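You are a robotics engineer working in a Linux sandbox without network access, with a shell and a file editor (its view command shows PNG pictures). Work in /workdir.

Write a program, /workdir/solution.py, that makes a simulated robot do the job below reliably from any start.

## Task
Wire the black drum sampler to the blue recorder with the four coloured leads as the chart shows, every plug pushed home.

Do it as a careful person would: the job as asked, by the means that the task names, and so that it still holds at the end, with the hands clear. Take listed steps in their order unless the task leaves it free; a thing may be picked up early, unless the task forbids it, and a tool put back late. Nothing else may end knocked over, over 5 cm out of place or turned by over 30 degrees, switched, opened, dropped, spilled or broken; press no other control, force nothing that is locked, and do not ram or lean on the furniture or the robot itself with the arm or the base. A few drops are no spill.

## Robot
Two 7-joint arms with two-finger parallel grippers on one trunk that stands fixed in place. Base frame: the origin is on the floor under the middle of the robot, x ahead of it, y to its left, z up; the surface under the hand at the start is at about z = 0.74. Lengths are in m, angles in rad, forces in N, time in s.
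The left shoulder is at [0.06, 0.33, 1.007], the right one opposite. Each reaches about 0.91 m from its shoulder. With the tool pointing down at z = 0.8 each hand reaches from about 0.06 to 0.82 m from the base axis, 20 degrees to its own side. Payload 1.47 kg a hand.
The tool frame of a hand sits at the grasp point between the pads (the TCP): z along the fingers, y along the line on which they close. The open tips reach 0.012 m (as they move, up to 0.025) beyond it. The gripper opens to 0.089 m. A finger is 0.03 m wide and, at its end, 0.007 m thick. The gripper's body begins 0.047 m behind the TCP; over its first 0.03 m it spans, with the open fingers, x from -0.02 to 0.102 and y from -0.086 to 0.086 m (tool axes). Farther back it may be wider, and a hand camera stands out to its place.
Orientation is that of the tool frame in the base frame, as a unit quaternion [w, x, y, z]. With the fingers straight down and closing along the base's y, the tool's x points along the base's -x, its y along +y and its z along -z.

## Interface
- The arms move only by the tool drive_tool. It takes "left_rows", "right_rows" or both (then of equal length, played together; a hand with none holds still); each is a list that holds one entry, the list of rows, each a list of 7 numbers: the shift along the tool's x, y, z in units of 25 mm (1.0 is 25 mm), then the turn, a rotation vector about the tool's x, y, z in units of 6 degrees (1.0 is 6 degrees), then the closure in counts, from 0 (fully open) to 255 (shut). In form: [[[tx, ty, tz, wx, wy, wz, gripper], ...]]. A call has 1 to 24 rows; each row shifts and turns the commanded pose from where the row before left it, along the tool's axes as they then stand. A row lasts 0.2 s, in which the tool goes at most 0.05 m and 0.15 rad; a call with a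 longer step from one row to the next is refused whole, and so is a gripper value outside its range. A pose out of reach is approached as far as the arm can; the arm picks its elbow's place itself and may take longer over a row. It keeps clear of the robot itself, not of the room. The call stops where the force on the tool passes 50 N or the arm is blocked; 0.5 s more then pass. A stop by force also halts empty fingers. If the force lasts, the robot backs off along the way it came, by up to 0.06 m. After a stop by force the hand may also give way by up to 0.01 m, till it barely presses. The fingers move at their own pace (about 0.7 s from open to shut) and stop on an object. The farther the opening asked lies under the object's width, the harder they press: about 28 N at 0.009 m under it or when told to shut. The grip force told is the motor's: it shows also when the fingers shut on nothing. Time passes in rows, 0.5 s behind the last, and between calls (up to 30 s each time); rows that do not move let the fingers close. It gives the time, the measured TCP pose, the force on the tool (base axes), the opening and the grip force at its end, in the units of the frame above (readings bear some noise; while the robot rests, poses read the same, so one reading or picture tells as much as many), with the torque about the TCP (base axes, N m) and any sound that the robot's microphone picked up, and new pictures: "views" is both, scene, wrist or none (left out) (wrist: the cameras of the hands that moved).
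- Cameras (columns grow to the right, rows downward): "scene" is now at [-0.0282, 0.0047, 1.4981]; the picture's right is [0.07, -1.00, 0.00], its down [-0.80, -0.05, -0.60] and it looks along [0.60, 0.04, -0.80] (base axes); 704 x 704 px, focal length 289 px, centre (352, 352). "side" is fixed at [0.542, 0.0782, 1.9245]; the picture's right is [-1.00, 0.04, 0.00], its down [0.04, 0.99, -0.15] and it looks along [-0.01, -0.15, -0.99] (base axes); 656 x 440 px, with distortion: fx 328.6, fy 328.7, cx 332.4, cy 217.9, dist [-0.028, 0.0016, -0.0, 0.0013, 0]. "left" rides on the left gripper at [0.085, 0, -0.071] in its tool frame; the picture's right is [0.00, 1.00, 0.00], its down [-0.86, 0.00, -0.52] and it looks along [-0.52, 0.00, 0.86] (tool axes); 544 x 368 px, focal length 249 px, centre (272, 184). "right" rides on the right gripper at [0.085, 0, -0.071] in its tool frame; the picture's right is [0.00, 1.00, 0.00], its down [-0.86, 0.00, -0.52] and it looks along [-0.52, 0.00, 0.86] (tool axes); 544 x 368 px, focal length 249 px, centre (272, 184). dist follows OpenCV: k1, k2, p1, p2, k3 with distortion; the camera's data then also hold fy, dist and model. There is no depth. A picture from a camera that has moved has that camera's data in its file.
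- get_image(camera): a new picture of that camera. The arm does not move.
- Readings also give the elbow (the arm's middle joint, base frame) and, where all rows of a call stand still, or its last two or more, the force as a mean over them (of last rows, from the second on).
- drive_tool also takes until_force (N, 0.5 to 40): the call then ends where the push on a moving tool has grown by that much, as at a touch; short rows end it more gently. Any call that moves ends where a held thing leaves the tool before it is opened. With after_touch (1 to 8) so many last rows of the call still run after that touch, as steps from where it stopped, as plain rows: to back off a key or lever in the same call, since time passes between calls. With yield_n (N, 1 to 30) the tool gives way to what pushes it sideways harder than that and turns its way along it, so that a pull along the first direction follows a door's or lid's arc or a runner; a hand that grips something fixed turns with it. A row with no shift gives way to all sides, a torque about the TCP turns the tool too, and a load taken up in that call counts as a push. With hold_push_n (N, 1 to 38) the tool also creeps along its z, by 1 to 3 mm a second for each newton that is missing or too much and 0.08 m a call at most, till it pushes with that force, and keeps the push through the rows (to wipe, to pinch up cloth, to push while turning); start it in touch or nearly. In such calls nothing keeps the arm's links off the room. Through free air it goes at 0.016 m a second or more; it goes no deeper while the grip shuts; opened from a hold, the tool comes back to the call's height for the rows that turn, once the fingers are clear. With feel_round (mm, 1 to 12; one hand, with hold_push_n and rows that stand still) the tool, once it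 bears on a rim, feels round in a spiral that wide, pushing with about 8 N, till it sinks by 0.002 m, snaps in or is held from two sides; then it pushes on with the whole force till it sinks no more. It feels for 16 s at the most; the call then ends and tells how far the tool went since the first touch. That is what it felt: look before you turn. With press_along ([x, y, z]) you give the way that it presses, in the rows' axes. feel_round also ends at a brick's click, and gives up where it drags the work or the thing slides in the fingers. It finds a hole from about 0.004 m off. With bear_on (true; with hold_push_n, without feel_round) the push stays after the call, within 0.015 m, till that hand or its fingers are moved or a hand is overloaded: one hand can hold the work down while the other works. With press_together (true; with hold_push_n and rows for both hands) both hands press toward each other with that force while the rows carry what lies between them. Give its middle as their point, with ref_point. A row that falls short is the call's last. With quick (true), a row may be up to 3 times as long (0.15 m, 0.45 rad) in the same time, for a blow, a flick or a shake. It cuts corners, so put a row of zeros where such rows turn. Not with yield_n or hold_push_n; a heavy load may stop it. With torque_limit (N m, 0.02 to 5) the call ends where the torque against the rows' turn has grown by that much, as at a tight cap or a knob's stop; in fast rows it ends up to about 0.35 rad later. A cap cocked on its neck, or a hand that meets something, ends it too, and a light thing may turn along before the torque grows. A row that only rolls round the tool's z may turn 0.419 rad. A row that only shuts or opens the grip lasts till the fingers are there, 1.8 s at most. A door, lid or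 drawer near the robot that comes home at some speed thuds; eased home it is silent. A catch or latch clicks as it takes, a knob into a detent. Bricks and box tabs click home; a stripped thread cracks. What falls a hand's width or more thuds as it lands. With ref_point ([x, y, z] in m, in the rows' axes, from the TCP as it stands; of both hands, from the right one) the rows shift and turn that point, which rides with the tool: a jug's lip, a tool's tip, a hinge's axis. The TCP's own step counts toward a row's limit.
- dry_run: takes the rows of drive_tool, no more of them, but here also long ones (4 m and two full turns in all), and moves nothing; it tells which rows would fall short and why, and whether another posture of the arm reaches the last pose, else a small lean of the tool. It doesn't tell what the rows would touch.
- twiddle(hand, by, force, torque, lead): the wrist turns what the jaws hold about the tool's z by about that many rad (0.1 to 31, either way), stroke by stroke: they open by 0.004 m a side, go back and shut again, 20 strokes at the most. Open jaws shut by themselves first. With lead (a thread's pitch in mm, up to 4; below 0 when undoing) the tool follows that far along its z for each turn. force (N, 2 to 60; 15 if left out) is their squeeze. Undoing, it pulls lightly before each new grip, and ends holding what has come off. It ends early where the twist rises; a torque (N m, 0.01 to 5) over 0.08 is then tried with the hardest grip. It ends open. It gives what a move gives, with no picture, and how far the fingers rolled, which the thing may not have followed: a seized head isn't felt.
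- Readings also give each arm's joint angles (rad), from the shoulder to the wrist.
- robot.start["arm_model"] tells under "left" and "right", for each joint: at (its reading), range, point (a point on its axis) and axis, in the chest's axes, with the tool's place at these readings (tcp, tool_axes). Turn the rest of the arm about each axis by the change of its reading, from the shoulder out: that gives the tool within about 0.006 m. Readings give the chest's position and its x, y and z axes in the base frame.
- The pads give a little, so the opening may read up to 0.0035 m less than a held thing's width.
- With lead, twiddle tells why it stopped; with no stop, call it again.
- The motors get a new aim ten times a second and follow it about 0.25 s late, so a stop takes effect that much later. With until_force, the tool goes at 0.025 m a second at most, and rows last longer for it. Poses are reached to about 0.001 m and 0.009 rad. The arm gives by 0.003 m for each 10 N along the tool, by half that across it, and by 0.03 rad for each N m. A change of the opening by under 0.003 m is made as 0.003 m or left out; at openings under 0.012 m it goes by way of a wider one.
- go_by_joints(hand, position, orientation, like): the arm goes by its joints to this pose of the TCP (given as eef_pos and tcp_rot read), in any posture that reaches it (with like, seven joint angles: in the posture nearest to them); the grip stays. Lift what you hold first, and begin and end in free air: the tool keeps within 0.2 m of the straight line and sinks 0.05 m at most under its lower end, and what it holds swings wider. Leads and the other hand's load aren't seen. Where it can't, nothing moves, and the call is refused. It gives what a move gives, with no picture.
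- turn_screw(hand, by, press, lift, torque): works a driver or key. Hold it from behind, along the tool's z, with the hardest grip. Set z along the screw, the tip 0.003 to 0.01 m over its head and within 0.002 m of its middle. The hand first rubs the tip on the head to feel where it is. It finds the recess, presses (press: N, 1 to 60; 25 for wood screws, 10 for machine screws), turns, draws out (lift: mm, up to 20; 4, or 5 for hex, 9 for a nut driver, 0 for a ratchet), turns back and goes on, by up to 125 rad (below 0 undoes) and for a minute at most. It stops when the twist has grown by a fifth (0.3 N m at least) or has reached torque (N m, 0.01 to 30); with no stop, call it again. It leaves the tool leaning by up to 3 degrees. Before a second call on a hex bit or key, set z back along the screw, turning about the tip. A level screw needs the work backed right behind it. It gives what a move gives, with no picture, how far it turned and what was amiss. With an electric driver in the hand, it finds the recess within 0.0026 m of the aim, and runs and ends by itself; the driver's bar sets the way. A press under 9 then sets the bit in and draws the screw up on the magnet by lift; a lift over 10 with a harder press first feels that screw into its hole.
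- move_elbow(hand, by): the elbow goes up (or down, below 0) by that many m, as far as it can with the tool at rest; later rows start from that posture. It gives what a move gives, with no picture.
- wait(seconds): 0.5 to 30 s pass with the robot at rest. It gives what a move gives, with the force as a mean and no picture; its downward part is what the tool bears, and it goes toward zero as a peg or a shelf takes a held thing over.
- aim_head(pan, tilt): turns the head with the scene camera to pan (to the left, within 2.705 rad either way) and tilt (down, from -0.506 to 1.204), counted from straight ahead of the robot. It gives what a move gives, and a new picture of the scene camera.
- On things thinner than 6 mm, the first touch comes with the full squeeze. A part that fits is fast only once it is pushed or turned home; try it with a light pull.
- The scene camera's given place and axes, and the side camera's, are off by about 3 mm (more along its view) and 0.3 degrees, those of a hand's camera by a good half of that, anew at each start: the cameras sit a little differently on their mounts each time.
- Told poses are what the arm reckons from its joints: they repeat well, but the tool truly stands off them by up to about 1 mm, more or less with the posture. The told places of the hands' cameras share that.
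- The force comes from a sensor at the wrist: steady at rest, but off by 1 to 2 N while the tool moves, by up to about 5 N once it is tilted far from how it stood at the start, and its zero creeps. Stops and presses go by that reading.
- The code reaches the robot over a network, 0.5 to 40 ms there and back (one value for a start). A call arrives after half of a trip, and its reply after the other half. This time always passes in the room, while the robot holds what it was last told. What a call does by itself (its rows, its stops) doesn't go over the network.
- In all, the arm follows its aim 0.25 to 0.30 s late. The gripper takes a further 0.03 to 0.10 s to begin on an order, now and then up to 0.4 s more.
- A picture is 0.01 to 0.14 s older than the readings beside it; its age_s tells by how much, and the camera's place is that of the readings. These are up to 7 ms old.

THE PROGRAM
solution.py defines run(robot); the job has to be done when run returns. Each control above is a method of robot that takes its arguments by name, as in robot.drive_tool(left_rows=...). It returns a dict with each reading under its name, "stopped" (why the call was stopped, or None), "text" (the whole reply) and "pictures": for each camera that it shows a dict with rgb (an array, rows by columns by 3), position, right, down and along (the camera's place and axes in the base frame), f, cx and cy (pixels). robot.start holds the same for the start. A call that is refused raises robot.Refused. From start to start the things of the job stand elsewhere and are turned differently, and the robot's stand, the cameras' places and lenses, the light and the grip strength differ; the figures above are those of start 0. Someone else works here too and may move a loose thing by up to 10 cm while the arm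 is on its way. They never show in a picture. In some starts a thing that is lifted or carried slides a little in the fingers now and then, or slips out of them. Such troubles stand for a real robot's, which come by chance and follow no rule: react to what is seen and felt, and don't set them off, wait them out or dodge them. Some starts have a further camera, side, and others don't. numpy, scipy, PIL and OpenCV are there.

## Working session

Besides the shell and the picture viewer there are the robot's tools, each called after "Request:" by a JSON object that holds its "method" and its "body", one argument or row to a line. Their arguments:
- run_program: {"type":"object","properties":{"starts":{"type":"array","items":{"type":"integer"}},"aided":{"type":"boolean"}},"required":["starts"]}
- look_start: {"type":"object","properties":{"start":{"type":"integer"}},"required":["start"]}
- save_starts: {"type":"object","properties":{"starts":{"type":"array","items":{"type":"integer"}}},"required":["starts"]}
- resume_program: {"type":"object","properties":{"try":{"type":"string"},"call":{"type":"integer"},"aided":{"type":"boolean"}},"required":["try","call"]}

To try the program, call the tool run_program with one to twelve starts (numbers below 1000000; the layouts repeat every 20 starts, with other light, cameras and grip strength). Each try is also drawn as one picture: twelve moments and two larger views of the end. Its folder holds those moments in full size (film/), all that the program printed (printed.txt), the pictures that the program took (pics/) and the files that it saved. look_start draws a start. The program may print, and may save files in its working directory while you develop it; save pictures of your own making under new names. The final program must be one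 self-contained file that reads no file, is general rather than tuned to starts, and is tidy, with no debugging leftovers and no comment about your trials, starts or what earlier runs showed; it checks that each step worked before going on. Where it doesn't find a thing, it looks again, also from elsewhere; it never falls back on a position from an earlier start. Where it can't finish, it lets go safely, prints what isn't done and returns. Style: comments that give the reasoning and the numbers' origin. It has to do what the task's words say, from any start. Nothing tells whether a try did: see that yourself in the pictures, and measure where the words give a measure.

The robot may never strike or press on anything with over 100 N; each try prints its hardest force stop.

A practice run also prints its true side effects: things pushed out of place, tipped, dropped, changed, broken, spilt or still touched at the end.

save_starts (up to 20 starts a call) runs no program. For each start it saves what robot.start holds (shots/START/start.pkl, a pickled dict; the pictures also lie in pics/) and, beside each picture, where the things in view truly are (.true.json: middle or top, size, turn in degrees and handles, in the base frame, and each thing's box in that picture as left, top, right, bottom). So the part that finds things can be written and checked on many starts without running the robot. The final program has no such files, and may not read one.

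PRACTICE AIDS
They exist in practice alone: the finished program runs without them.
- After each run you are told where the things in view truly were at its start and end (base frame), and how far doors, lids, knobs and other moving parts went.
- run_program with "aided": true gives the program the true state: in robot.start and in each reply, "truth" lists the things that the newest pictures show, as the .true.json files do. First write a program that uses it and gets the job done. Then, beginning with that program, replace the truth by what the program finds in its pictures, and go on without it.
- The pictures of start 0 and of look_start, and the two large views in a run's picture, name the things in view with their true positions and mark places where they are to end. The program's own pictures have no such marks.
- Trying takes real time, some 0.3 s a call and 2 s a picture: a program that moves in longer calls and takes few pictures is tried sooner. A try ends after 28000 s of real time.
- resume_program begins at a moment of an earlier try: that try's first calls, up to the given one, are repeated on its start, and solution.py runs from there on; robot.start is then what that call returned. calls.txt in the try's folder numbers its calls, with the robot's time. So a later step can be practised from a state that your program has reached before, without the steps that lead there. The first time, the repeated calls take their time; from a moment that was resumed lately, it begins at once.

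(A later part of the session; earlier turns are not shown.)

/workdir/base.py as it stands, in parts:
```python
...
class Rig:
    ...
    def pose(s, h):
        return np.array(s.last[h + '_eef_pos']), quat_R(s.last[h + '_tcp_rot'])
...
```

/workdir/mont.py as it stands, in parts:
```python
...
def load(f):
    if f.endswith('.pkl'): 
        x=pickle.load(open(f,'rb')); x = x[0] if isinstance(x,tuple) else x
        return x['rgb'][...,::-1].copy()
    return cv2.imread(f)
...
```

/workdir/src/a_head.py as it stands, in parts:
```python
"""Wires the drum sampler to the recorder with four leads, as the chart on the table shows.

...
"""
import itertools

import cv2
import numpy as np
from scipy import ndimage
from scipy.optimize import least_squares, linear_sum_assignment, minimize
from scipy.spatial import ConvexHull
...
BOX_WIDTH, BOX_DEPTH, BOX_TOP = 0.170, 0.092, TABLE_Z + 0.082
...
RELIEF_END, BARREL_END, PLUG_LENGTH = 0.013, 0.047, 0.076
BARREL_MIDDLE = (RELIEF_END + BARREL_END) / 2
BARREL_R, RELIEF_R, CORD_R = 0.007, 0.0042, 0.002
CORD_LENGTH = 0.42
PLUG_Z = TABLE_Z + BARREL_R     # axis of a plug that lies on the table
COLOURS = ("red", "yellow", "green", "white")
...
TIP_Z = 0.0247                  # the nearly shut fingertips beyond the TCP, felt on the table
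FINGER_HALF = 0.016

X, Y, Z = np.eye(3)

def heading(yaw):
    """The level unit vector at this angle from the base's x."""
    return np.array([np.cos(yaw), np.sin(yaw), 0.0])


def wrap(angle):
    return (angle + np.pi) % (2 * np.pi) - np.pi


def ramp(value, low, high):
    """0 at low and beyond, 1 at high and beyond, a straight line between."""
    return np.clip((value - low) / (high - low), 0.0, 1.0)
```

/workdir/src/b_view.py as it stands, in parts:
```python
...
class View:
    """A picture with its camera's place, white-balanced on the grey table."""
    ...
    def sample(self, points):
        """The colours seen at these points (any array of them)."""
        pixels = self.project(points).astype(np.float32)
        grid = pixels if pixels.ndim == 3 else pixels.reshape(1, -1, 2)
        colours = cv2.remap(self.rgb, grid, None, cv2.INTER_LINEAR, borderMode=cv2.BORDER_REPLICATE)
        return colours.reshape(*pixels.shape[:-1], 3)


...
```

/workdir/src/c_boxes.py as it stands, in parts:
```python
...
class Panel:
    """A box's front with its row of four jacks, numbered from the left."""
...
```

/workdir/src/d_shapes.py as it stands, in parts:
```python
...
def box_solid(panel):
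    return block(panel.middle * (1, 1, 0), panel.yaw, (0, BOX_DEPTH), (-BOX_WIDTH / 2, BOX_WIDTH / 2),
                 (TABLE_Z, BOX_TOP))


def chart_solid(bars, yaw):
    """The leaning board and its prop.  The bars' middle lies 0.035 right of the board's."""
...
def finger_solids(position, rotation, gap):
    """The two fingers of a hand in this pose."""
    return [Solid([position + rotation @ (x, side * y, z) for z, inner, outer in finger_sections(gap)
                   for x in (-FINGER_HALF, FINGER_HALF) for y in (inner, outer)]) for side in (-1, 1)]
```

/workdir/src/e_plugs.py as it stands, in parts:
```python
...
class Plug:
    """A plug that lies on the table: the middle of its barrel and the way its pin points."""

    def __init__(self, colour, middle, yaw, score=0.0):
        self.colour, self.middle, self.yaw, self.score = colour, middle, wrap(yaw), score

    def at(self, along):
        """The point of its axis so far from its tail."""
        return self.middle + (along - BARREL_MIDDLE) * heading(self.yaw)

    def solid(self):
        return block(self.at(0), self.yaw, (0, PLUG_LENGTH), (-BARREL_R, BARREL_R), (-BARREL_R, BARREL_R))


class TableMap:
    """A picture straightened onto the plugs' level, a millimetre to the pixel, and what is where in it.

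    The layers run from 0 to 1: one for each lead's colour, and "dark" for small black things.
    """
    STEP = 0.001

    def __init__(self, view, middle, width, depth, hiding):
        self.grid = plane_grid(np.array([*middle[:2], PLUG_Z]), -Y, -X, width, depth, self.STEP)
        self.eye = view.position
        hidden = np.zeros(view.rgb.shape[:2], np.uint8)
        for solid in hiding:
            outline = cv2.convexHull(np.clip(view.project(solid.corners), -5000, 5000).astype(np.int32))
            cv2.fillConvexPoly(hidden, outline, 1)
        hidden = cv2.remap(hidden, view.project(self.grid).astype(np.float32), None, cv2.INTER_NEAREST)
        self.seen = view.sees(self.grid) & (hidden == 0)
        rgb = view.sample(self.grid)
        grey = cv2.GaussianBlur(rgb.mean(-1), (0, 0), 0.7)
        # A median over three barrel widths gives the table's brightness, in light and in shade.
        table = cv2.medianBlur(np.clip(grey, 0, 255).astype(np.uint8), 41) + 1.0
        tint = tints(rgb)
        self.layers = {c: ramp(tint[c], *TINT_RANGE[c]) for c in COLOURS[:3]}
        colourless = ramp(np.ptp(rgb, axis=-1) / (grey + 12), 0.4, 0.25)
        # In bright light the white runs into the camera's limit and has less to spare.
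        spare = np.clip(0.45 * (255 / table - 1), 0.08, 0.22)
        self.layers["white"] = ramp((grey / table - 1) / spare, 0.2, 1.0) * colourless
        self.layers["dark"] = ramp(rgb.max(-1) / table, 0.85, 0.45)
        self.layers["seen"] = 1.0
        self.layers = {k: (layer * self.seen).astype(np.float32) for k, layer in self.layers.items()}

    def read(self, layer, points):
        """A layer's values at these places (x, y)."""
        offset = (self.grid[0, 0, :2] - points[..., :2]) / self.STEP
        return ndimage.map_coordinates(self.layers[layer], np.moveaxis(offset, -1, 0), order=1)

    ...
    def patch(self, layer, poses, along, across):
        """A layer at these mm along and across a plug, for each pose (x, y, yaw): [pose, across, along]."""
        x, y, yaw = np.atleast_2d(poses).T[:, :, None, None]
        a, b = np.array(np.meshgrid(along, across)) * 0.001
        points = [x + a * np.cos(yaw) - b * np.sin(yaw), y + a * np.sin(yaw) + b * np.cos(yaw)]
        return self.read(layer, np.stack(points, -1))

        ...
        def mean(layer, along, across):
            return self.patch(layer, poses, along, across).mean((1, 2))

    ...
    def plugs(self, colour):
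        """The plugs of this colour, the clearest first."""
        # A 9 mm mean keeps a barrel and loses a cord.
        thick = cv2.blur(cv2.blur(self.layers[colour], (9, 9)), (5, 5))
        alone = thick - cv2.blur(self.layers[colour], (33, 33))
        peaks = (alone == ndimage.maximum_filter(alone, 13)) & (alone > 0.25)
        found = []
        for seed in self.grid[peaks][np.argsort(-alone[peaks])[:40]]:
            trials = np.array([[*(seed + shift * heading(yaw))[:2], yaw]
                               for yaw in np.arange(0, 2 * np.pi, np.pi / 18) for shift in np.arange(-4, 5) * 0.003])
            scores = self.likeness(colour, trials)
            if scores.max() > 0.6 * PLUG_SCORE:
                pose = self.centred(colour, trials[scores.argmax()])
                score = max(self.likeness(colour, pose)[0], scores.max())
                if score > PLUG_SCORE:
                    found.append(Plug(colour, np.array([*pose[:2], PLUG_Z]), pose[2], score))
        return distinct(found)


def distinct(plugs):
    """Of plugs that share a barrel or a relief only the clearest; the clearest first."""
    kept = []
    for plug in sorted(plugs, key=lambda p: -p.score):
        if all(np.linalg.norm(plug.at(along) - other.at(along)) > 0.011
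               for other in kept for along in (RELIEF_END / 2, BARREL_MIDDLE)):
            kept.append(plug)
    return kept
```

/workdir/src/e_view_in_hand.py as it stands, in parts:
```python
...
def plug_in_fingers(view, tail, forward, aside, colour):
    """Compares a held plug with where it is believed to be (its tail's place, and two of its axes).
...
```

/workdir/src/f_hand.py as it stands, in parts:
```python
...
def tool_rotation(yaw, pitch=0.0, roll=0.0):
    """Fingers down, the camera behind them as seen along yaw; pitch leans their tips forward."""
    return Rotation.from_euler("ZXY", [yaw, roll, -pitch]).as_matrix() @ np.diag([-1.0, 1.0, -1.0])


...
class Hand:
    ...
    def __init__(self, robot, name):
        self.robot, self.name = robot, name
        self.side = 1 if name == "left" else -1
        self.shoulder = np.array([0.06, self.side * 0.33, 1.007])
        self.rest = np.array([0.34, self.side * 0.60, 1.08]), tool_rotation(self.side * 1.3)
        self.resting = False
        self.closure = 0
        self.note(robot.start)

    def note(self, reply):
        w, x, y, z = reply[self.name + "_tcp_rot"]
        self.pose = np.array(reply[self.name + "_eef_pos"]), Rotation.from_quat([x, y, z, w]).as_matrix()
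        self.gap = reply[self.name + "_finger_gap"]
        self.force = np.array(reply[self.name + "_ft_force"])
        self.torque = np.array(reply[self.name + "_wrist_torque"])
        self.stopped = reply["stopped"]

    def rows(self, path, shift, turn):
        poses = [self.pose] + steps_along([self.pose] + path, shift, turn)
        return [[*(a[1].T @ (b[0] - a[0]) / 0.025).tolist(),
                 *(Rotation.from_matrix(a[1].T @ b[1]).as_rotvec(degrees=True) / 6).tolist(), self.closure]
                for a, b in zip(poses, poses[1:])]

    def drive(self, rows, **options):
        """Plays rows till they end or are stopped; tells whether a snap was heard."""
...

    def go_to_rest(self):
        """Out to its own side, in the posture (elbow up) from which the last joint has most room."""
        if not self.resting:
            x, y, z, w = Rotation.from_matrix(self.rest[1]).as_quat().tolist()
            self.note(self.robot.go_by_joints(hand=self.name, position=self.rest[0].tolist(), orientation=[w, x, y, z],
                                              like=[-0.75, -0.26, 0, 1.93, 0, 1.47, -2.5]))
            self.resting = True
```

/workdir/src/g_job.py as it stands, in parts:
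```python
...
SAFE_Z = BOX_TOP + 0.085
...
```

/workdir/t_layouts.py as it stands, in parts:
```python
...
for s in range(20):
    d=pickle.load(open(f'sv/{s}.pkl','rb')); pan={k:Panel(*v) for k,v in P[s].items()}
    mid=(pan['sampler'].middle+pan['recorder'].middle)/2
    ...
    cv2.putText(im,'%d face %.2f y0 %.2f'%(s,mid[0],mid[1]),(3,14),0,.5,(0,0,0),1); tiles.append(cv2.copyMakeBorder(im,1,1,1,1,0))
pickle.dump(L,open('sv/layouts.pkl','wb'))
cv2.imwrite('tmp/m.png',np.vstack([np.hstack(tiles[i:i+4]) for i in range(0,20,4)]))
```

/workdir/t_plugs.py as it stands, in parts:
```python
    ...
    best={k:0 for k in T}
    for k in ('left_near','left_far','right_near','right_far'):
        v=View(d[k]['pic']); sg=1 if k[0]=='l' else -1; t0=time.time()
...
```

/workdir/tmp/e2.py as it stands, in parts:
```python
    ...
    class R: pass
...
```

```bash
cd /workdir && cat tmp/e2.py; for r in 009 010 011 012; do echo $r; cat runs/${r}_start9/printed.txt | cut -c1-130 | head -32; done; cat > t_diff.py <<'E'
import pickle, glob, sys
exec(''.join(open(f).read() for f in sorted(glob.glob('src/[a-e]_*.py'))))
np.set_printoptions(precision=1, suppress=True)
for s in (18,9,5):
    last=None
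    for f in sorted(glob.glob(f'runs/008_start{s}/rec*.pkl')):
        d=pickle.load(open(f,'rb'))
        if d['what'] not in('gripped','ready'): continue
        v=View(d['pic']); p,R=d['pose']; aside=R[:,1]; fw=R@[-np.cos(d['pitch']),0,np.sin(d['pitch'])]
        tail=p+R@d['point']-0.024*fw
        r=plug_in_fingers(v,tail,fw,aside,d['colour']); r=None if r is None else np.array(r[:3])*1000
        t=d['true']; e=np.array(t['centre'])-(tail+0.038*fw); e=np.array([e@fw,e[2]])*1000
        if d['what']=='ready': print(s,d['colour'],last,r,None if r is None or last is None else r-last,'true',e-le,t['tilt'])
        last=r; le=e
E
python3 t_diff.py
```

```text
def run(robot):
    r0 = robot.wait(seconds=0.5)
    class R: pass
    robot.start.update(r0)
    h = Hand(robot, "right"); h.closure = 255; p0 = h.pose; f0 = h.force
    print(r0["right_joint angles"], f0)
    def show(tag, r=None):
        if r: h.note(r)
        print(tag, ((h.pose[0] - p0[0]) * 1000).round(1), (Rotation.from_matrix(h.pose[1] @ p0[1].T).as_rotvec() * 1000).round(0), (h.force - f0).round(1), [l[:170] for l in (r["text"].split("\n") if r else []) if l.split(":")[0].split("_")[0] not in ("right", "left", "time", "chest position", "chest axes", "head pan, tilt") and not l.startswith("right j")])
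    t0 = h.torque
    h.feel(0.008 * X, 6, 0.002)
    for i in range(25):
        f = h.force - f0
        arm = np.array([0.037, 0, -0.0187])
        t = h.torque - t0 - np.cross(arm, f)
        turn = Rotation.from_rotvec(np.array([0, t[1], t[2]]) * 0.03).as_matrix()
        shift = 0.003 * X + np.array([0, f[1], f[2]]) / 3000 + arm - turn @ arm
        s = h.drive(h.rows([(h.pose[0] + shift, turn @ h.pose[1])], 0.002, 1))
        show("A%d %s" % (s, (h.torque - t0 - np.cross(arm, h.force - f0)).round(2)))
        if s or f[0] < -40: break
009
[0.096, 0.656, 0.611, 1.749, -0.466, 0.885, -2.239] [ 0.   0.  -0.7]
A0 [10.8  0.5  0.3] [ 2. -2. -0.] [-0.1  0.4  0.2] []
A0 [14.3  0.7  0.4] [-8.  6.  0.] [-0.2  0.4  1. ] []
A0 [16.   0.6  0.1] [ 4. -2. -0.] [ 0.3  0.1 -0.3] []
A0 [18.2  0.9  0.4] [2. 4. 0.] [-4.5 -1.1  1.1] []
A0 [18.8  0.6  0.4] [-2.  4.  0.] [-7.2 -1.8  0.5] []
A0 [22.7  0.5  0.6] [-0.  4.  2.] [-6.  -0.5  0.1] []
A0 [24.6  0.5  0.4] [-0.  4.  2.] [-7.6 -0.9  0.9] []
A0 [25.1  0.8  0.2] [-2. -0.  0.] [-11.2  -0.8   0.8] []
A0 [25.9  0.9  0.4] [-4.  2.  0.] [-15.1  -2.4   2.6] []
A0 [26.8  0.8  0.4] [-2.  4.  0.] [-19.2  -4.    4.2] []
A0 [27.2  0.5  0.6] [4. 8. 4.] [-21.2  -1.6   1.4] []
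A0 [32.6  0.6  0.4] [ 2. -2.  6.] [-16.5   0.4  -0.8] []
A1 [36.   0.9  0.3] [-2. -4. -0.] [-16.9   0.1   0.2] []
010
[0.096, 0.656, 0.611, 1.749, -0.466, 0.885, -2.239] [ 0.   0.  -0.7]
B8 129.3 [21.4  0.8  0.5] [-2.  4.  0.] [-5.9 -0.7  2.1] []
B14 131.5 [26.1  1.1  0.6] [-8. 10.  0.] [-13.7  -3.6   5.3] []
B20 133.7 [27.4  1.4  0.3] [-10.  16.   0.] [-19.8  -5.7   7. ] []
B26 135.9 [28.2  1.4 -0.4] [-12.  28.   0.] [-26.7  -8.5   9.5] []
011
[0.096, 0.656, 0.611, 1.749, -0.466, 0.885, -2.239] [ 0.   0.  -0.7]
D 132.7 [39.2  1.7  0.4] [-28.  84.  -8.] [-0.9  0.   0.2] ['the right tool went since the first touch: [0.0203, 0.0008, 0.0001]',
time_s: 132.7
left_eef_pos: [0.3397, 0.5999, 1.0802]
left_tcp_rot: [0.0, -0.605, 0.796, 0.001]
left_ft_force: [0.1, 0.3, 0.3]
left_mean force: [0.16, 0.24, -0.02]
left_wrist_torque: [-0.05, 0.02, 0.01]
left_finger_gap: 0.0887
left_gripper_force: 0.0
left_joint angles: [-0.674, -0.305, -0.079, 2.026, -0.026, 1.419, -2.585]
left_elbow: [0.028, 0.31, 1.3022]
right_eef_pos: [0.5717, 0.0056, 0.8041]
right_tcp_rot: [-0.042, 0.0, 0.999, -0.013]
right_ft_force: [-0.9, 0.0, -0.5]
right_mean force: [-12.74, -1.07, 1.4]
right_wrist_torque: [-0.01, 0.05, -0.01]
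right_finger_gap: 0.0137
right_gripper_force: 28.0
right_joint angles: [0.15, 0.815, 0.585, 1.45, -0.44, 1.1, -2.32]
right_elbow: [0.2959, -0.2651, 1.1759]
right joints allow a turn about the tool's z of: [5.934, -0.873]
the right tool went since the first touch: [0.0203, 0.0008, 0.0001]
chest position: [0.0002, 0.0001, 1.0071]
chest axes: [[
012
[0.096, 0.656, 0.611, 1.749, -0.466, 0.885, -2.239] [ 0.   0.  -0.7]
A0 [-0.01 -0.02  0.01] [10.8  0.5  0.3] [ 2. -2. -0.] [-0.1  0.4  0.2] []
A0 [ 0.   -0.01  0.01] [14.   0.6  0.1] [ 2. -2. -0.] [-0.2  0.3  0.5] []
A0 [-0.03  0.01 -0.  ] [16.5  0.8  0.1] [ 0. -2. -0.] [-0.2  0.4  0.3] []
A0 [ 0.   -0.03 -0.  ] [18.2  0.9  0.6] [-2.  4.  0.] [-4.  -0.8  1.3] []
A0 [-0.02 -0.05 -0.02] [18.8  0.7  0.7] [-4.  8. -2.] [-7.2 -1.6  1.3] []
A0 [ 0.02 -0.05  0.01] [22.7  0.8  0.8] [-2.  8.  2.] [-6.  -0.5  0.6] []
A0 [ 0.01  0.03 -0.  ] [24.4  0.8  0.8] [-2.  8.  2.] [-6.7 -0.8  1.3] []
A0 [-0.02 -0.   -0.02] [25.6  0.9  0.9] [-4. 12.  2.] [-11.8  -2.3   3.4] []
A0 [-0.03 -0.06 -0.03] [26.   0.8  1.1] [-6. 16.  2.] [-14.9  -2.1   2.7] []
A0 [-0.01 -0.07 -0.02] [26.7  0.9  1.1] [-8. 18.  2.] [-19.6  -3.7   3.2] []
A0 [-0.   -0.17 -0.04] [26.8  0.9  1.1] [-8. 22.  4.] [-23.   -3.6   2.8] []
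A0 [-0.03  0.   -0.07] [27.6  0.5  1.1] [-6. 22.  6.] [-23.4  -1.    0.8] []
A0 [ 0.01 -0.16 -0.1 ] [32.1  0.7  0.9] [-8. 16.  6.] [-21.    0.4  -1.1] []
A1 [-0.06 -0.11 -0.1 ] [36.4  0.6  0.6] [-8. 16.  8.] [-19.1   1.1  -0.5] []
18 yellow [-0.1  0.5  0.5] [-0.6  1.2  0.1] [-0.4  0.7 -0.4] true [ 0.7 -0.2] 90
18 yellow [-0.8  0.8 -0.1] [-0.6  0.6  0.1] [ 0.1 -0.2  0.3] true [-0.7 -0.4] 90
18 yellow [-1.2  0.5  0.3] [-0.4  0.5  0.5] [0.7 0.  0.3] true [ 0.2 -0. ] 90
18 yellow [-0.7  0.9 -0.1] [0.1 0.9 0.3] [0.8 0.  0.4] true [-0.1  0.3] 90
18 green [ 0.4 -0.9  1.1] [0.7 1.7 1.1] [0.3 2.6 0. ] true [0.3 0.5] 92
18 green [-0.2  0.3  0.3] [-0.3 -0.9  1.3] [-0.1 -1.2  1. ] true [0.2 0.1] 90
18 red [-1.4 -0.2  0.3] [-1.7 -1.3  0.9] [-0.3 -1.1  0.6] true [-0.6 -0.2] 90
18 red [-0.7  0.3  0.8] [-0.8 -0.4  1.1] [-0.1 -0.7  0.4] true [-0.   0.3] 90
18 white [-1.1  1.6  1. ] [-0.7  2.3  0.1] [ 0.4  0.7 -0.9] true [1.  0.3] 90
18 white [-3.   0.8 -1.2] [-2.1  1.   0.3] [0.9 0.2 1.5] true [ 0.4 -0.3] 90
9 yellow [-3.2 -3.2  0. ] [-3.  -3.2  0.1] [0.3 0.  0.1] true [0.2 0.2] 90
9 yellow [-3.6 -3.9  1.8] [-2.4 -2.5  0. ] [ 1.2  1.4 -1.8] true [ 0.5 -0.4] 90
9 yellow [-3.3 -3.4  0.3] [-2.6 -2.9  0. ] [ 0.7  0.5 -0.3] true [-0.1  0.5] 90
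9 green [ 3.   0.9 -1.2] [ 2.3  2.5 -1.7] [-0.6  1.7 -0.5] true [-0.2 -0.2] 92
9 green [-6.7 -3.7  0.5] [-6.1 -3.5  0.1] [ 0.6  0.2 -0.4] true [0.9 0.5] 90
9 green [ 0.2  0.7 -2.1] [ 0.9  1.7 -1.5] [0.7 1.  0.6] true [-0.1  0.5] 90
9 white None [-3.6 -2.6 -0.6] None true [0.  0.1] 90
9 white None [-3.2 -3.2  0.1] None true [ 0.5 -0.2] 91
9 red [ 0.3  0.9 -1.7] [ 0.6  1.6 -1.2] [0.3 0.7 0.5] true [0.2 0. ] 90
9 red [-3.9 -3.6  1. ] [-2.8 -2.9  0.5] [ 1.1  0.7 -0.5] true [0.5 0.1] 90
9 red [-3.6 -3.4  0.6] [-2.8 -3.   0.5] [ 0.7  0.5 -0.1] true [0.3 0.4] 90
9 red [-2.6 -3.5  0.6] [-1.9 -3.   0.3] [ 0.7  0.5 -0.4] true [0.1 0.5] 90
5 green [-0.6  0.   0. ] [-0.9  0.5  0. ] [-0.3  0.5  0. ] true [-0.7  0.5] 90
5 white None [-2.  -2.3  1.9] None true [-0.1 -0.2] 88
5 white [-3.1  0.4  1. ] [-2.2  0.9  0.6] [ 1.   0.5 -0.4] true [1.2 0.6] 90
5 white None [-2.7 -3.2  2. ] None true [-0.2  0.2] 91
```

```bash
cd /workdir && cp -r src tmp/src_v1 && python3 - <<'E'
import re
# ---- hand
f='src/f_hand.py'; s=open(f).read()
s=s.replace('''        self.rest = np.array([0.34, self.side * 0.60, 1.08]), tool_rotation(self.side * 1.3)
''','''        self.rest = np.array([0.42, self.side * 0.58, 1.05]), tool_rotation(self.side * 0.7)
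''')
s=s.replace('''        self.torque = np.array(reply[self.name + "_wrist_torque"])
''','')
a=s.index('    def go_to_rest')
s=s[:a]+'''    def go_to_rest(self):
        """Up, back and out to its own side, in a posture (elbow out) that is far from all joints' limits."""
        if self.resting:
            return
        x, y, z = self.pose[0]
        raised = np.array([x, y, max(z, SAFE_Z)]), self.pose[1]
        # A move by joints may stray by 0.2, so it only begins high up and well in front of the chart.
        self.drive(self.rows([raised, (np.array([min(x, 0.45), y, self.rest[0][2]]), self.pose[1])], 0.04, 0.12))
        x, y, z, w = Rotation.from_matrix(self.rest[1]).as_quat().tolist()
        try:
            self.note(self.robot.go_by_joints(hand=self.name, position=self.rest[0].tolist(), orientation=[w, x, y, z],
                                              like=[-1.98, 0.98, 2.02, 1.88, -0.87, 1.74, -2.34]))
        except self.robot.Refused:
            self.drive(self.rows([self.rest], 0.04, 0.12))
        self.resting = True
'''
open(f,'w').write(s)

# ---- plugs
f='src/e_plugs.py'; s=open(f).read()
s=s.replace('''    """A plug that lies on the table: the middle of its barrel and the way its pin points."""

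    def __init__(self, colour, middle, yaw, score=0.0):
        self.colour, self.middle, self.yaw, self.score = colour, middle, wrap(yaw), score
''','''    """A plug that lies on the table: the middle of its barrel, the way its pin points, and the map that shows it."""

    def __init__(self, colour, middle, yaw, table, score=0.0):
        self.colour, self.middle, self.yaw, self.table, self.score = colour, middle, wrap(yaw), table, score
''')
s=s.replace("found.append(Plug(colour, np.array([*pose[:2], PLUG_Z]), pose[2], score))","found.append(Plug(colour, np.array([*pose[:2], PLUG_Z]), pose[2], self, score))")
s=s.replace("        self.eye = view.position\n","")
s=s.replace('''        return distinct(found)

''','''        return distinct(found)

    def ridge(self, colour, poses, along):
        """How like a cord the map is over this stretch (mm) of each pose's line; 1 at best."""
        lines = self.patch(colour, poses, along, (-6, -1, 0, 1, 6)).mean(2)
        return lines[:, 1:4].mean(1) - lines[:, [0, 4]].min(1)

    def cord(self, plug):
        """Points of a plug's cord from the tail on, CORD_STEP apart, for as long as it shows plainly."""
        points, yaw = [plug.at(0)], plug.yaw + np.pi
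        turns = np.linspace(-0.6, 0.6, 25)
        while len(points) < 25:
            # Looking 20 mm ahead bridges a cord that lies across.
            scores = self.ridge(plug.colour, [(*points[-1][:2], yaw + turn) for turn in turns], np.arange(4, 21, 2))
            best = np.argmax(scores - 0.15 * np.abs(turns))
            if scores[best] < 0.15:
                break
            yaw += turns[best]
            points.append(points[-1] + CORD_STEP * heading(yaw))
        return np.array(points)

    def cord_near(self, colour, point, yaw):
        """This point moved aside onto a cord that runs about along yaw; None if there is none."""
        trials = np.array([(*(point + aside * heading(yaw + np.pi / 2))[:2], yaw + turn)
                           for aside in np.arange(-0.014, 0.0141, 0.001) for turn in np.linspace(-0.4, 0.4, 9)])
        scores = self.ridge(colour, trials, np.arange(-14, 15, 2))
        return np.array([*trials[scores.argmax(), :2], point[2]]) if scores.max() > 0.25 else None

    def clutter(self, colour, point, yaw, inner, outer):
        """The share that other leads cover of two strips, as long as a finger is wide, beside a point."""
        across = np.linspace(inner, outer, 8) * 1000
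        return sum(self.patch(other, (*point[:2], yaw), np.linspace(-18, 18, 19), np.append(-across, across)).mean()
                   for other in COLOURS if other != colour)

''')
s=s.replace('''def distinct(plugs):''','''def trailed(plug, cord, shift):
    """Where a plug ends if the last of these points of its cord is drawn straight by shift.

    Each link follows the one before it, and the plug is the last link.
    """
    chain = np.array([*cord[::-2][:-1], plug.at(0), plug.at(BARREL_END)])
    links = np.linalg.norm(np.diff(chain, axis=0), axis=1)
    for _ in range(15):
        chain[0] += shift / 15
        for i, link in enumerate(links):
            away = chain[i + 1] - chain[i]
            chain[i + 1] = chain[i] + away * min(link / (np.linalg.norm(away) + 1e-9), 1.0)
    yaw = bearing(chain[-1] - chain[-2])
    return Plug(plug.colour, chain[-2] + BARREL_MIDDLE * heading(yaw), yaw, plug.table)


def distinct(plugs):''')
open(f,'w').write(s)

f='src/a_head.py'; s=open(f).read()
s=s.replace('''def wrap(angle):''','''def bearing(vector):
    return np.arctan2(vector[1], vector[0])


def wrap(angle):''')
s=s.replace("CORD_LENGTH = 0.42\n","CORD_LENGTH, CORD_STEP = 0.42, 0.008\n")
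s=s.replace("FINGER_HALF = 0.016\n","FINGER_HALF = 0.016\nSAFE_Z = BOX_TOP + 0.085\n")
s=s.replace("from scipy.optimize import least_squares, linear_sum_assignment, minimize","from scipy.optimize import least_squares")
s=s.replace("import itertools\n","import itertools\nfrom collections import namedtuple\n")
open(f,'w').write(s)
E
cat > t_cord.py <<'E'
import pickle, glob, sys, time
exec(''.join(open(f).read() for f in sorted(glob.glob('src/[a-e]_*.py'))))
L=pickle.load(open('sv/layouts.pkl','rb')); tiles=[]
for s in map(int,sys.argv[1:]):
    d=pickle.load(open(f'sv/{s}.pkl','rb')); pan={k:Panel(*v) for k,v in L[s]['panels'].items()}
    mid=(pan['sampler'].middle+pan['recorder'].middle)/2
    solids=[box_solid(p) for p in pan.values()]+[chart_solid(L[s]['chart']+[-0.02,-0.035,0.023],0)]
    for k in ('left_near','right_near'):
        v=View(d[k]['pic']); sg=1 if k[0]=='l' else -1
        m=TableMap(v,mid+[-0.02,sg*0.33,0],0.39,0.5,solids+finger_solids(*d[k]['pose'],0.089))
        im=np.clip(v.sample(m.grid),0,255).astype(np.uint8)[...,::-1].copy(); px=lambda p:tuple(int(round(x)) for x in ((m.grid[0,0,:2]-p[:2])/0.001)[::-1])
        for c in COLOURS:
            for p in m.plugs(c):
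                for q in m.cord(p): cv2.circle(im,px(q),1,(255,0,255),-1)
                cv2.putText(im,'%.2f'%m.clutter(c,p.at(0.026),p.yaw,0.008,0.021),px(p.at(0.08)),0,.45,(255,0,0),1)
        cv2.putText(im,str(s),(3,16),0,.6,(0,255,255),2); tiles.append(im)
cv2.imwrite('tmp/m.png',np.vstack([np.hstack(tiles[i:i+4]) for i in range(0,len(tiles),4)]))
E
python3 t_cord.py 2 7 8 13 17 5
```

```text
(no output)
```

View /workdir/tmp/m.png

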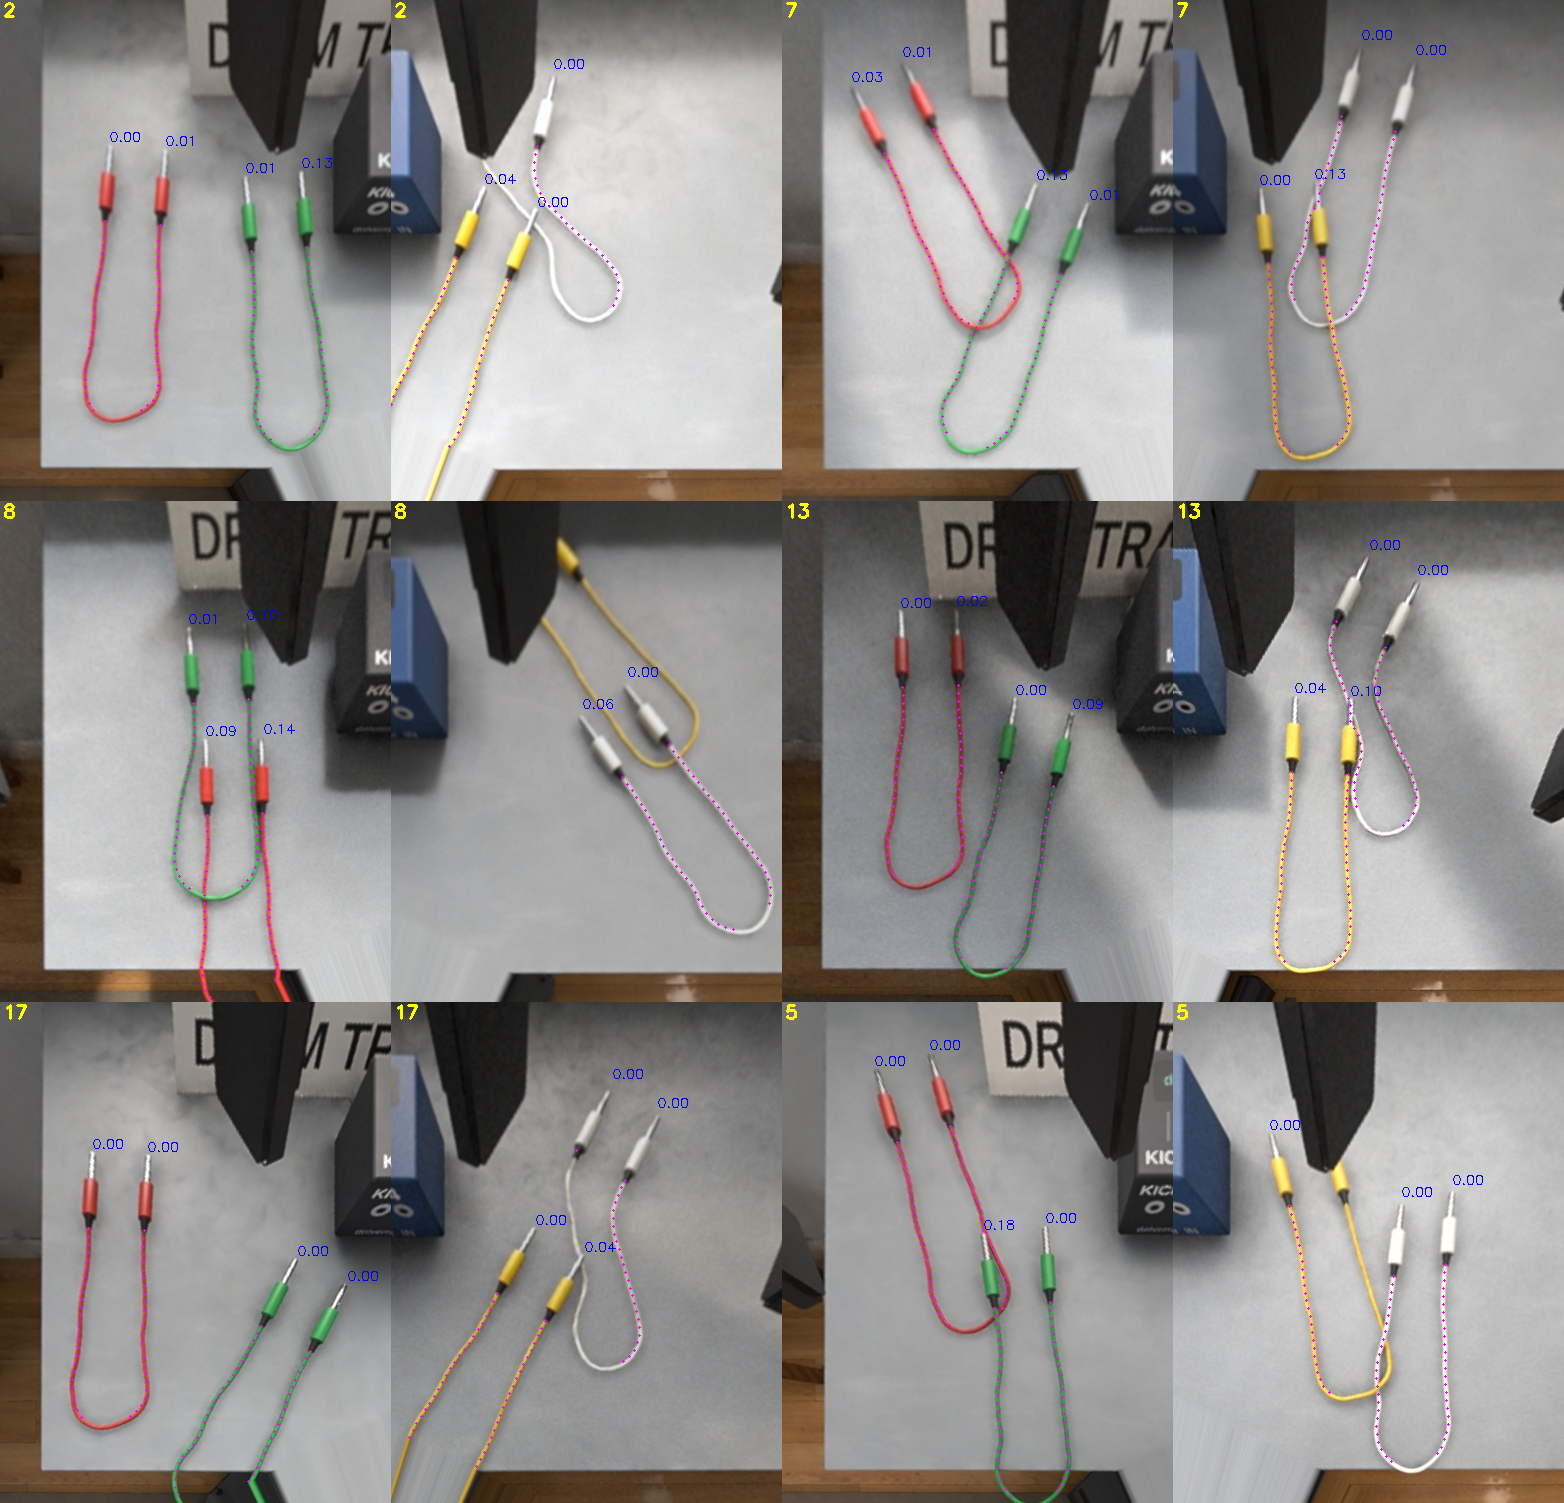

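```bash
cd /workdir && python3 - <<'E'
f='src/e_plugs.py'; s=open(f).read()
s=s.replace('''        self.layers["dark"] =''','''        # A white cord outshines both its sides; a bright patch of table beside a shadow doesn't.
        sides = cv2.morphologyEx(grey, cv2.MORPH_OPEN, cv2.getStructuringElement(cv2.MORPH_ELLIPSE, (11, 11))) + 1
        self.layers["white cord"] = ramp((grey / sides - 1) / spare, 0.3, 0.8) * ramp(grey / table, 0.95, 1.05) * colourless
        self.layers.update({c + " cord": self.layers[c] for c in COLOURS[:3]})
        self.layers["dark"] =''')
s=s.replace("lines = self.patch(colour, poses, along, (-6","lines = self.patch(colour + \" cord\", poses, along, (-6")
s=s.replace('''        return sum(self.patch(other, (*point[:2], yaw), np.linspace(-18, 18, 19), np.append(-across, across)).mean()
                   for other in COLOURS if other != colour)''','''        strips = (*point[:2], yaw), np.linspace(-18, 18, 19), np.append(-across, across)
        return sum(self.patch(other + " cord", *strips).mean() for other in COLOURS if other != colour)''')
s=s.replace('''    The layers run from 0 to 1: one for each lead's colour, and "dark" for small black things.''','''    The layers run from 0 to 1: two for each lead's colour, and "dark" for small black things.''')
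open(f,'w').write(s)
E
python3 t_cord.py 2 7 8 13 17 5; python3 -c "
import cv2; i=cv2.imread('tmp/m.png'); cv2.imwrite('tmp/m.png',cv2.resize(i,None,fx=.75,fy=.75,interpolation=cv2.INTER_AREA))"
```

```text
(no output)
```

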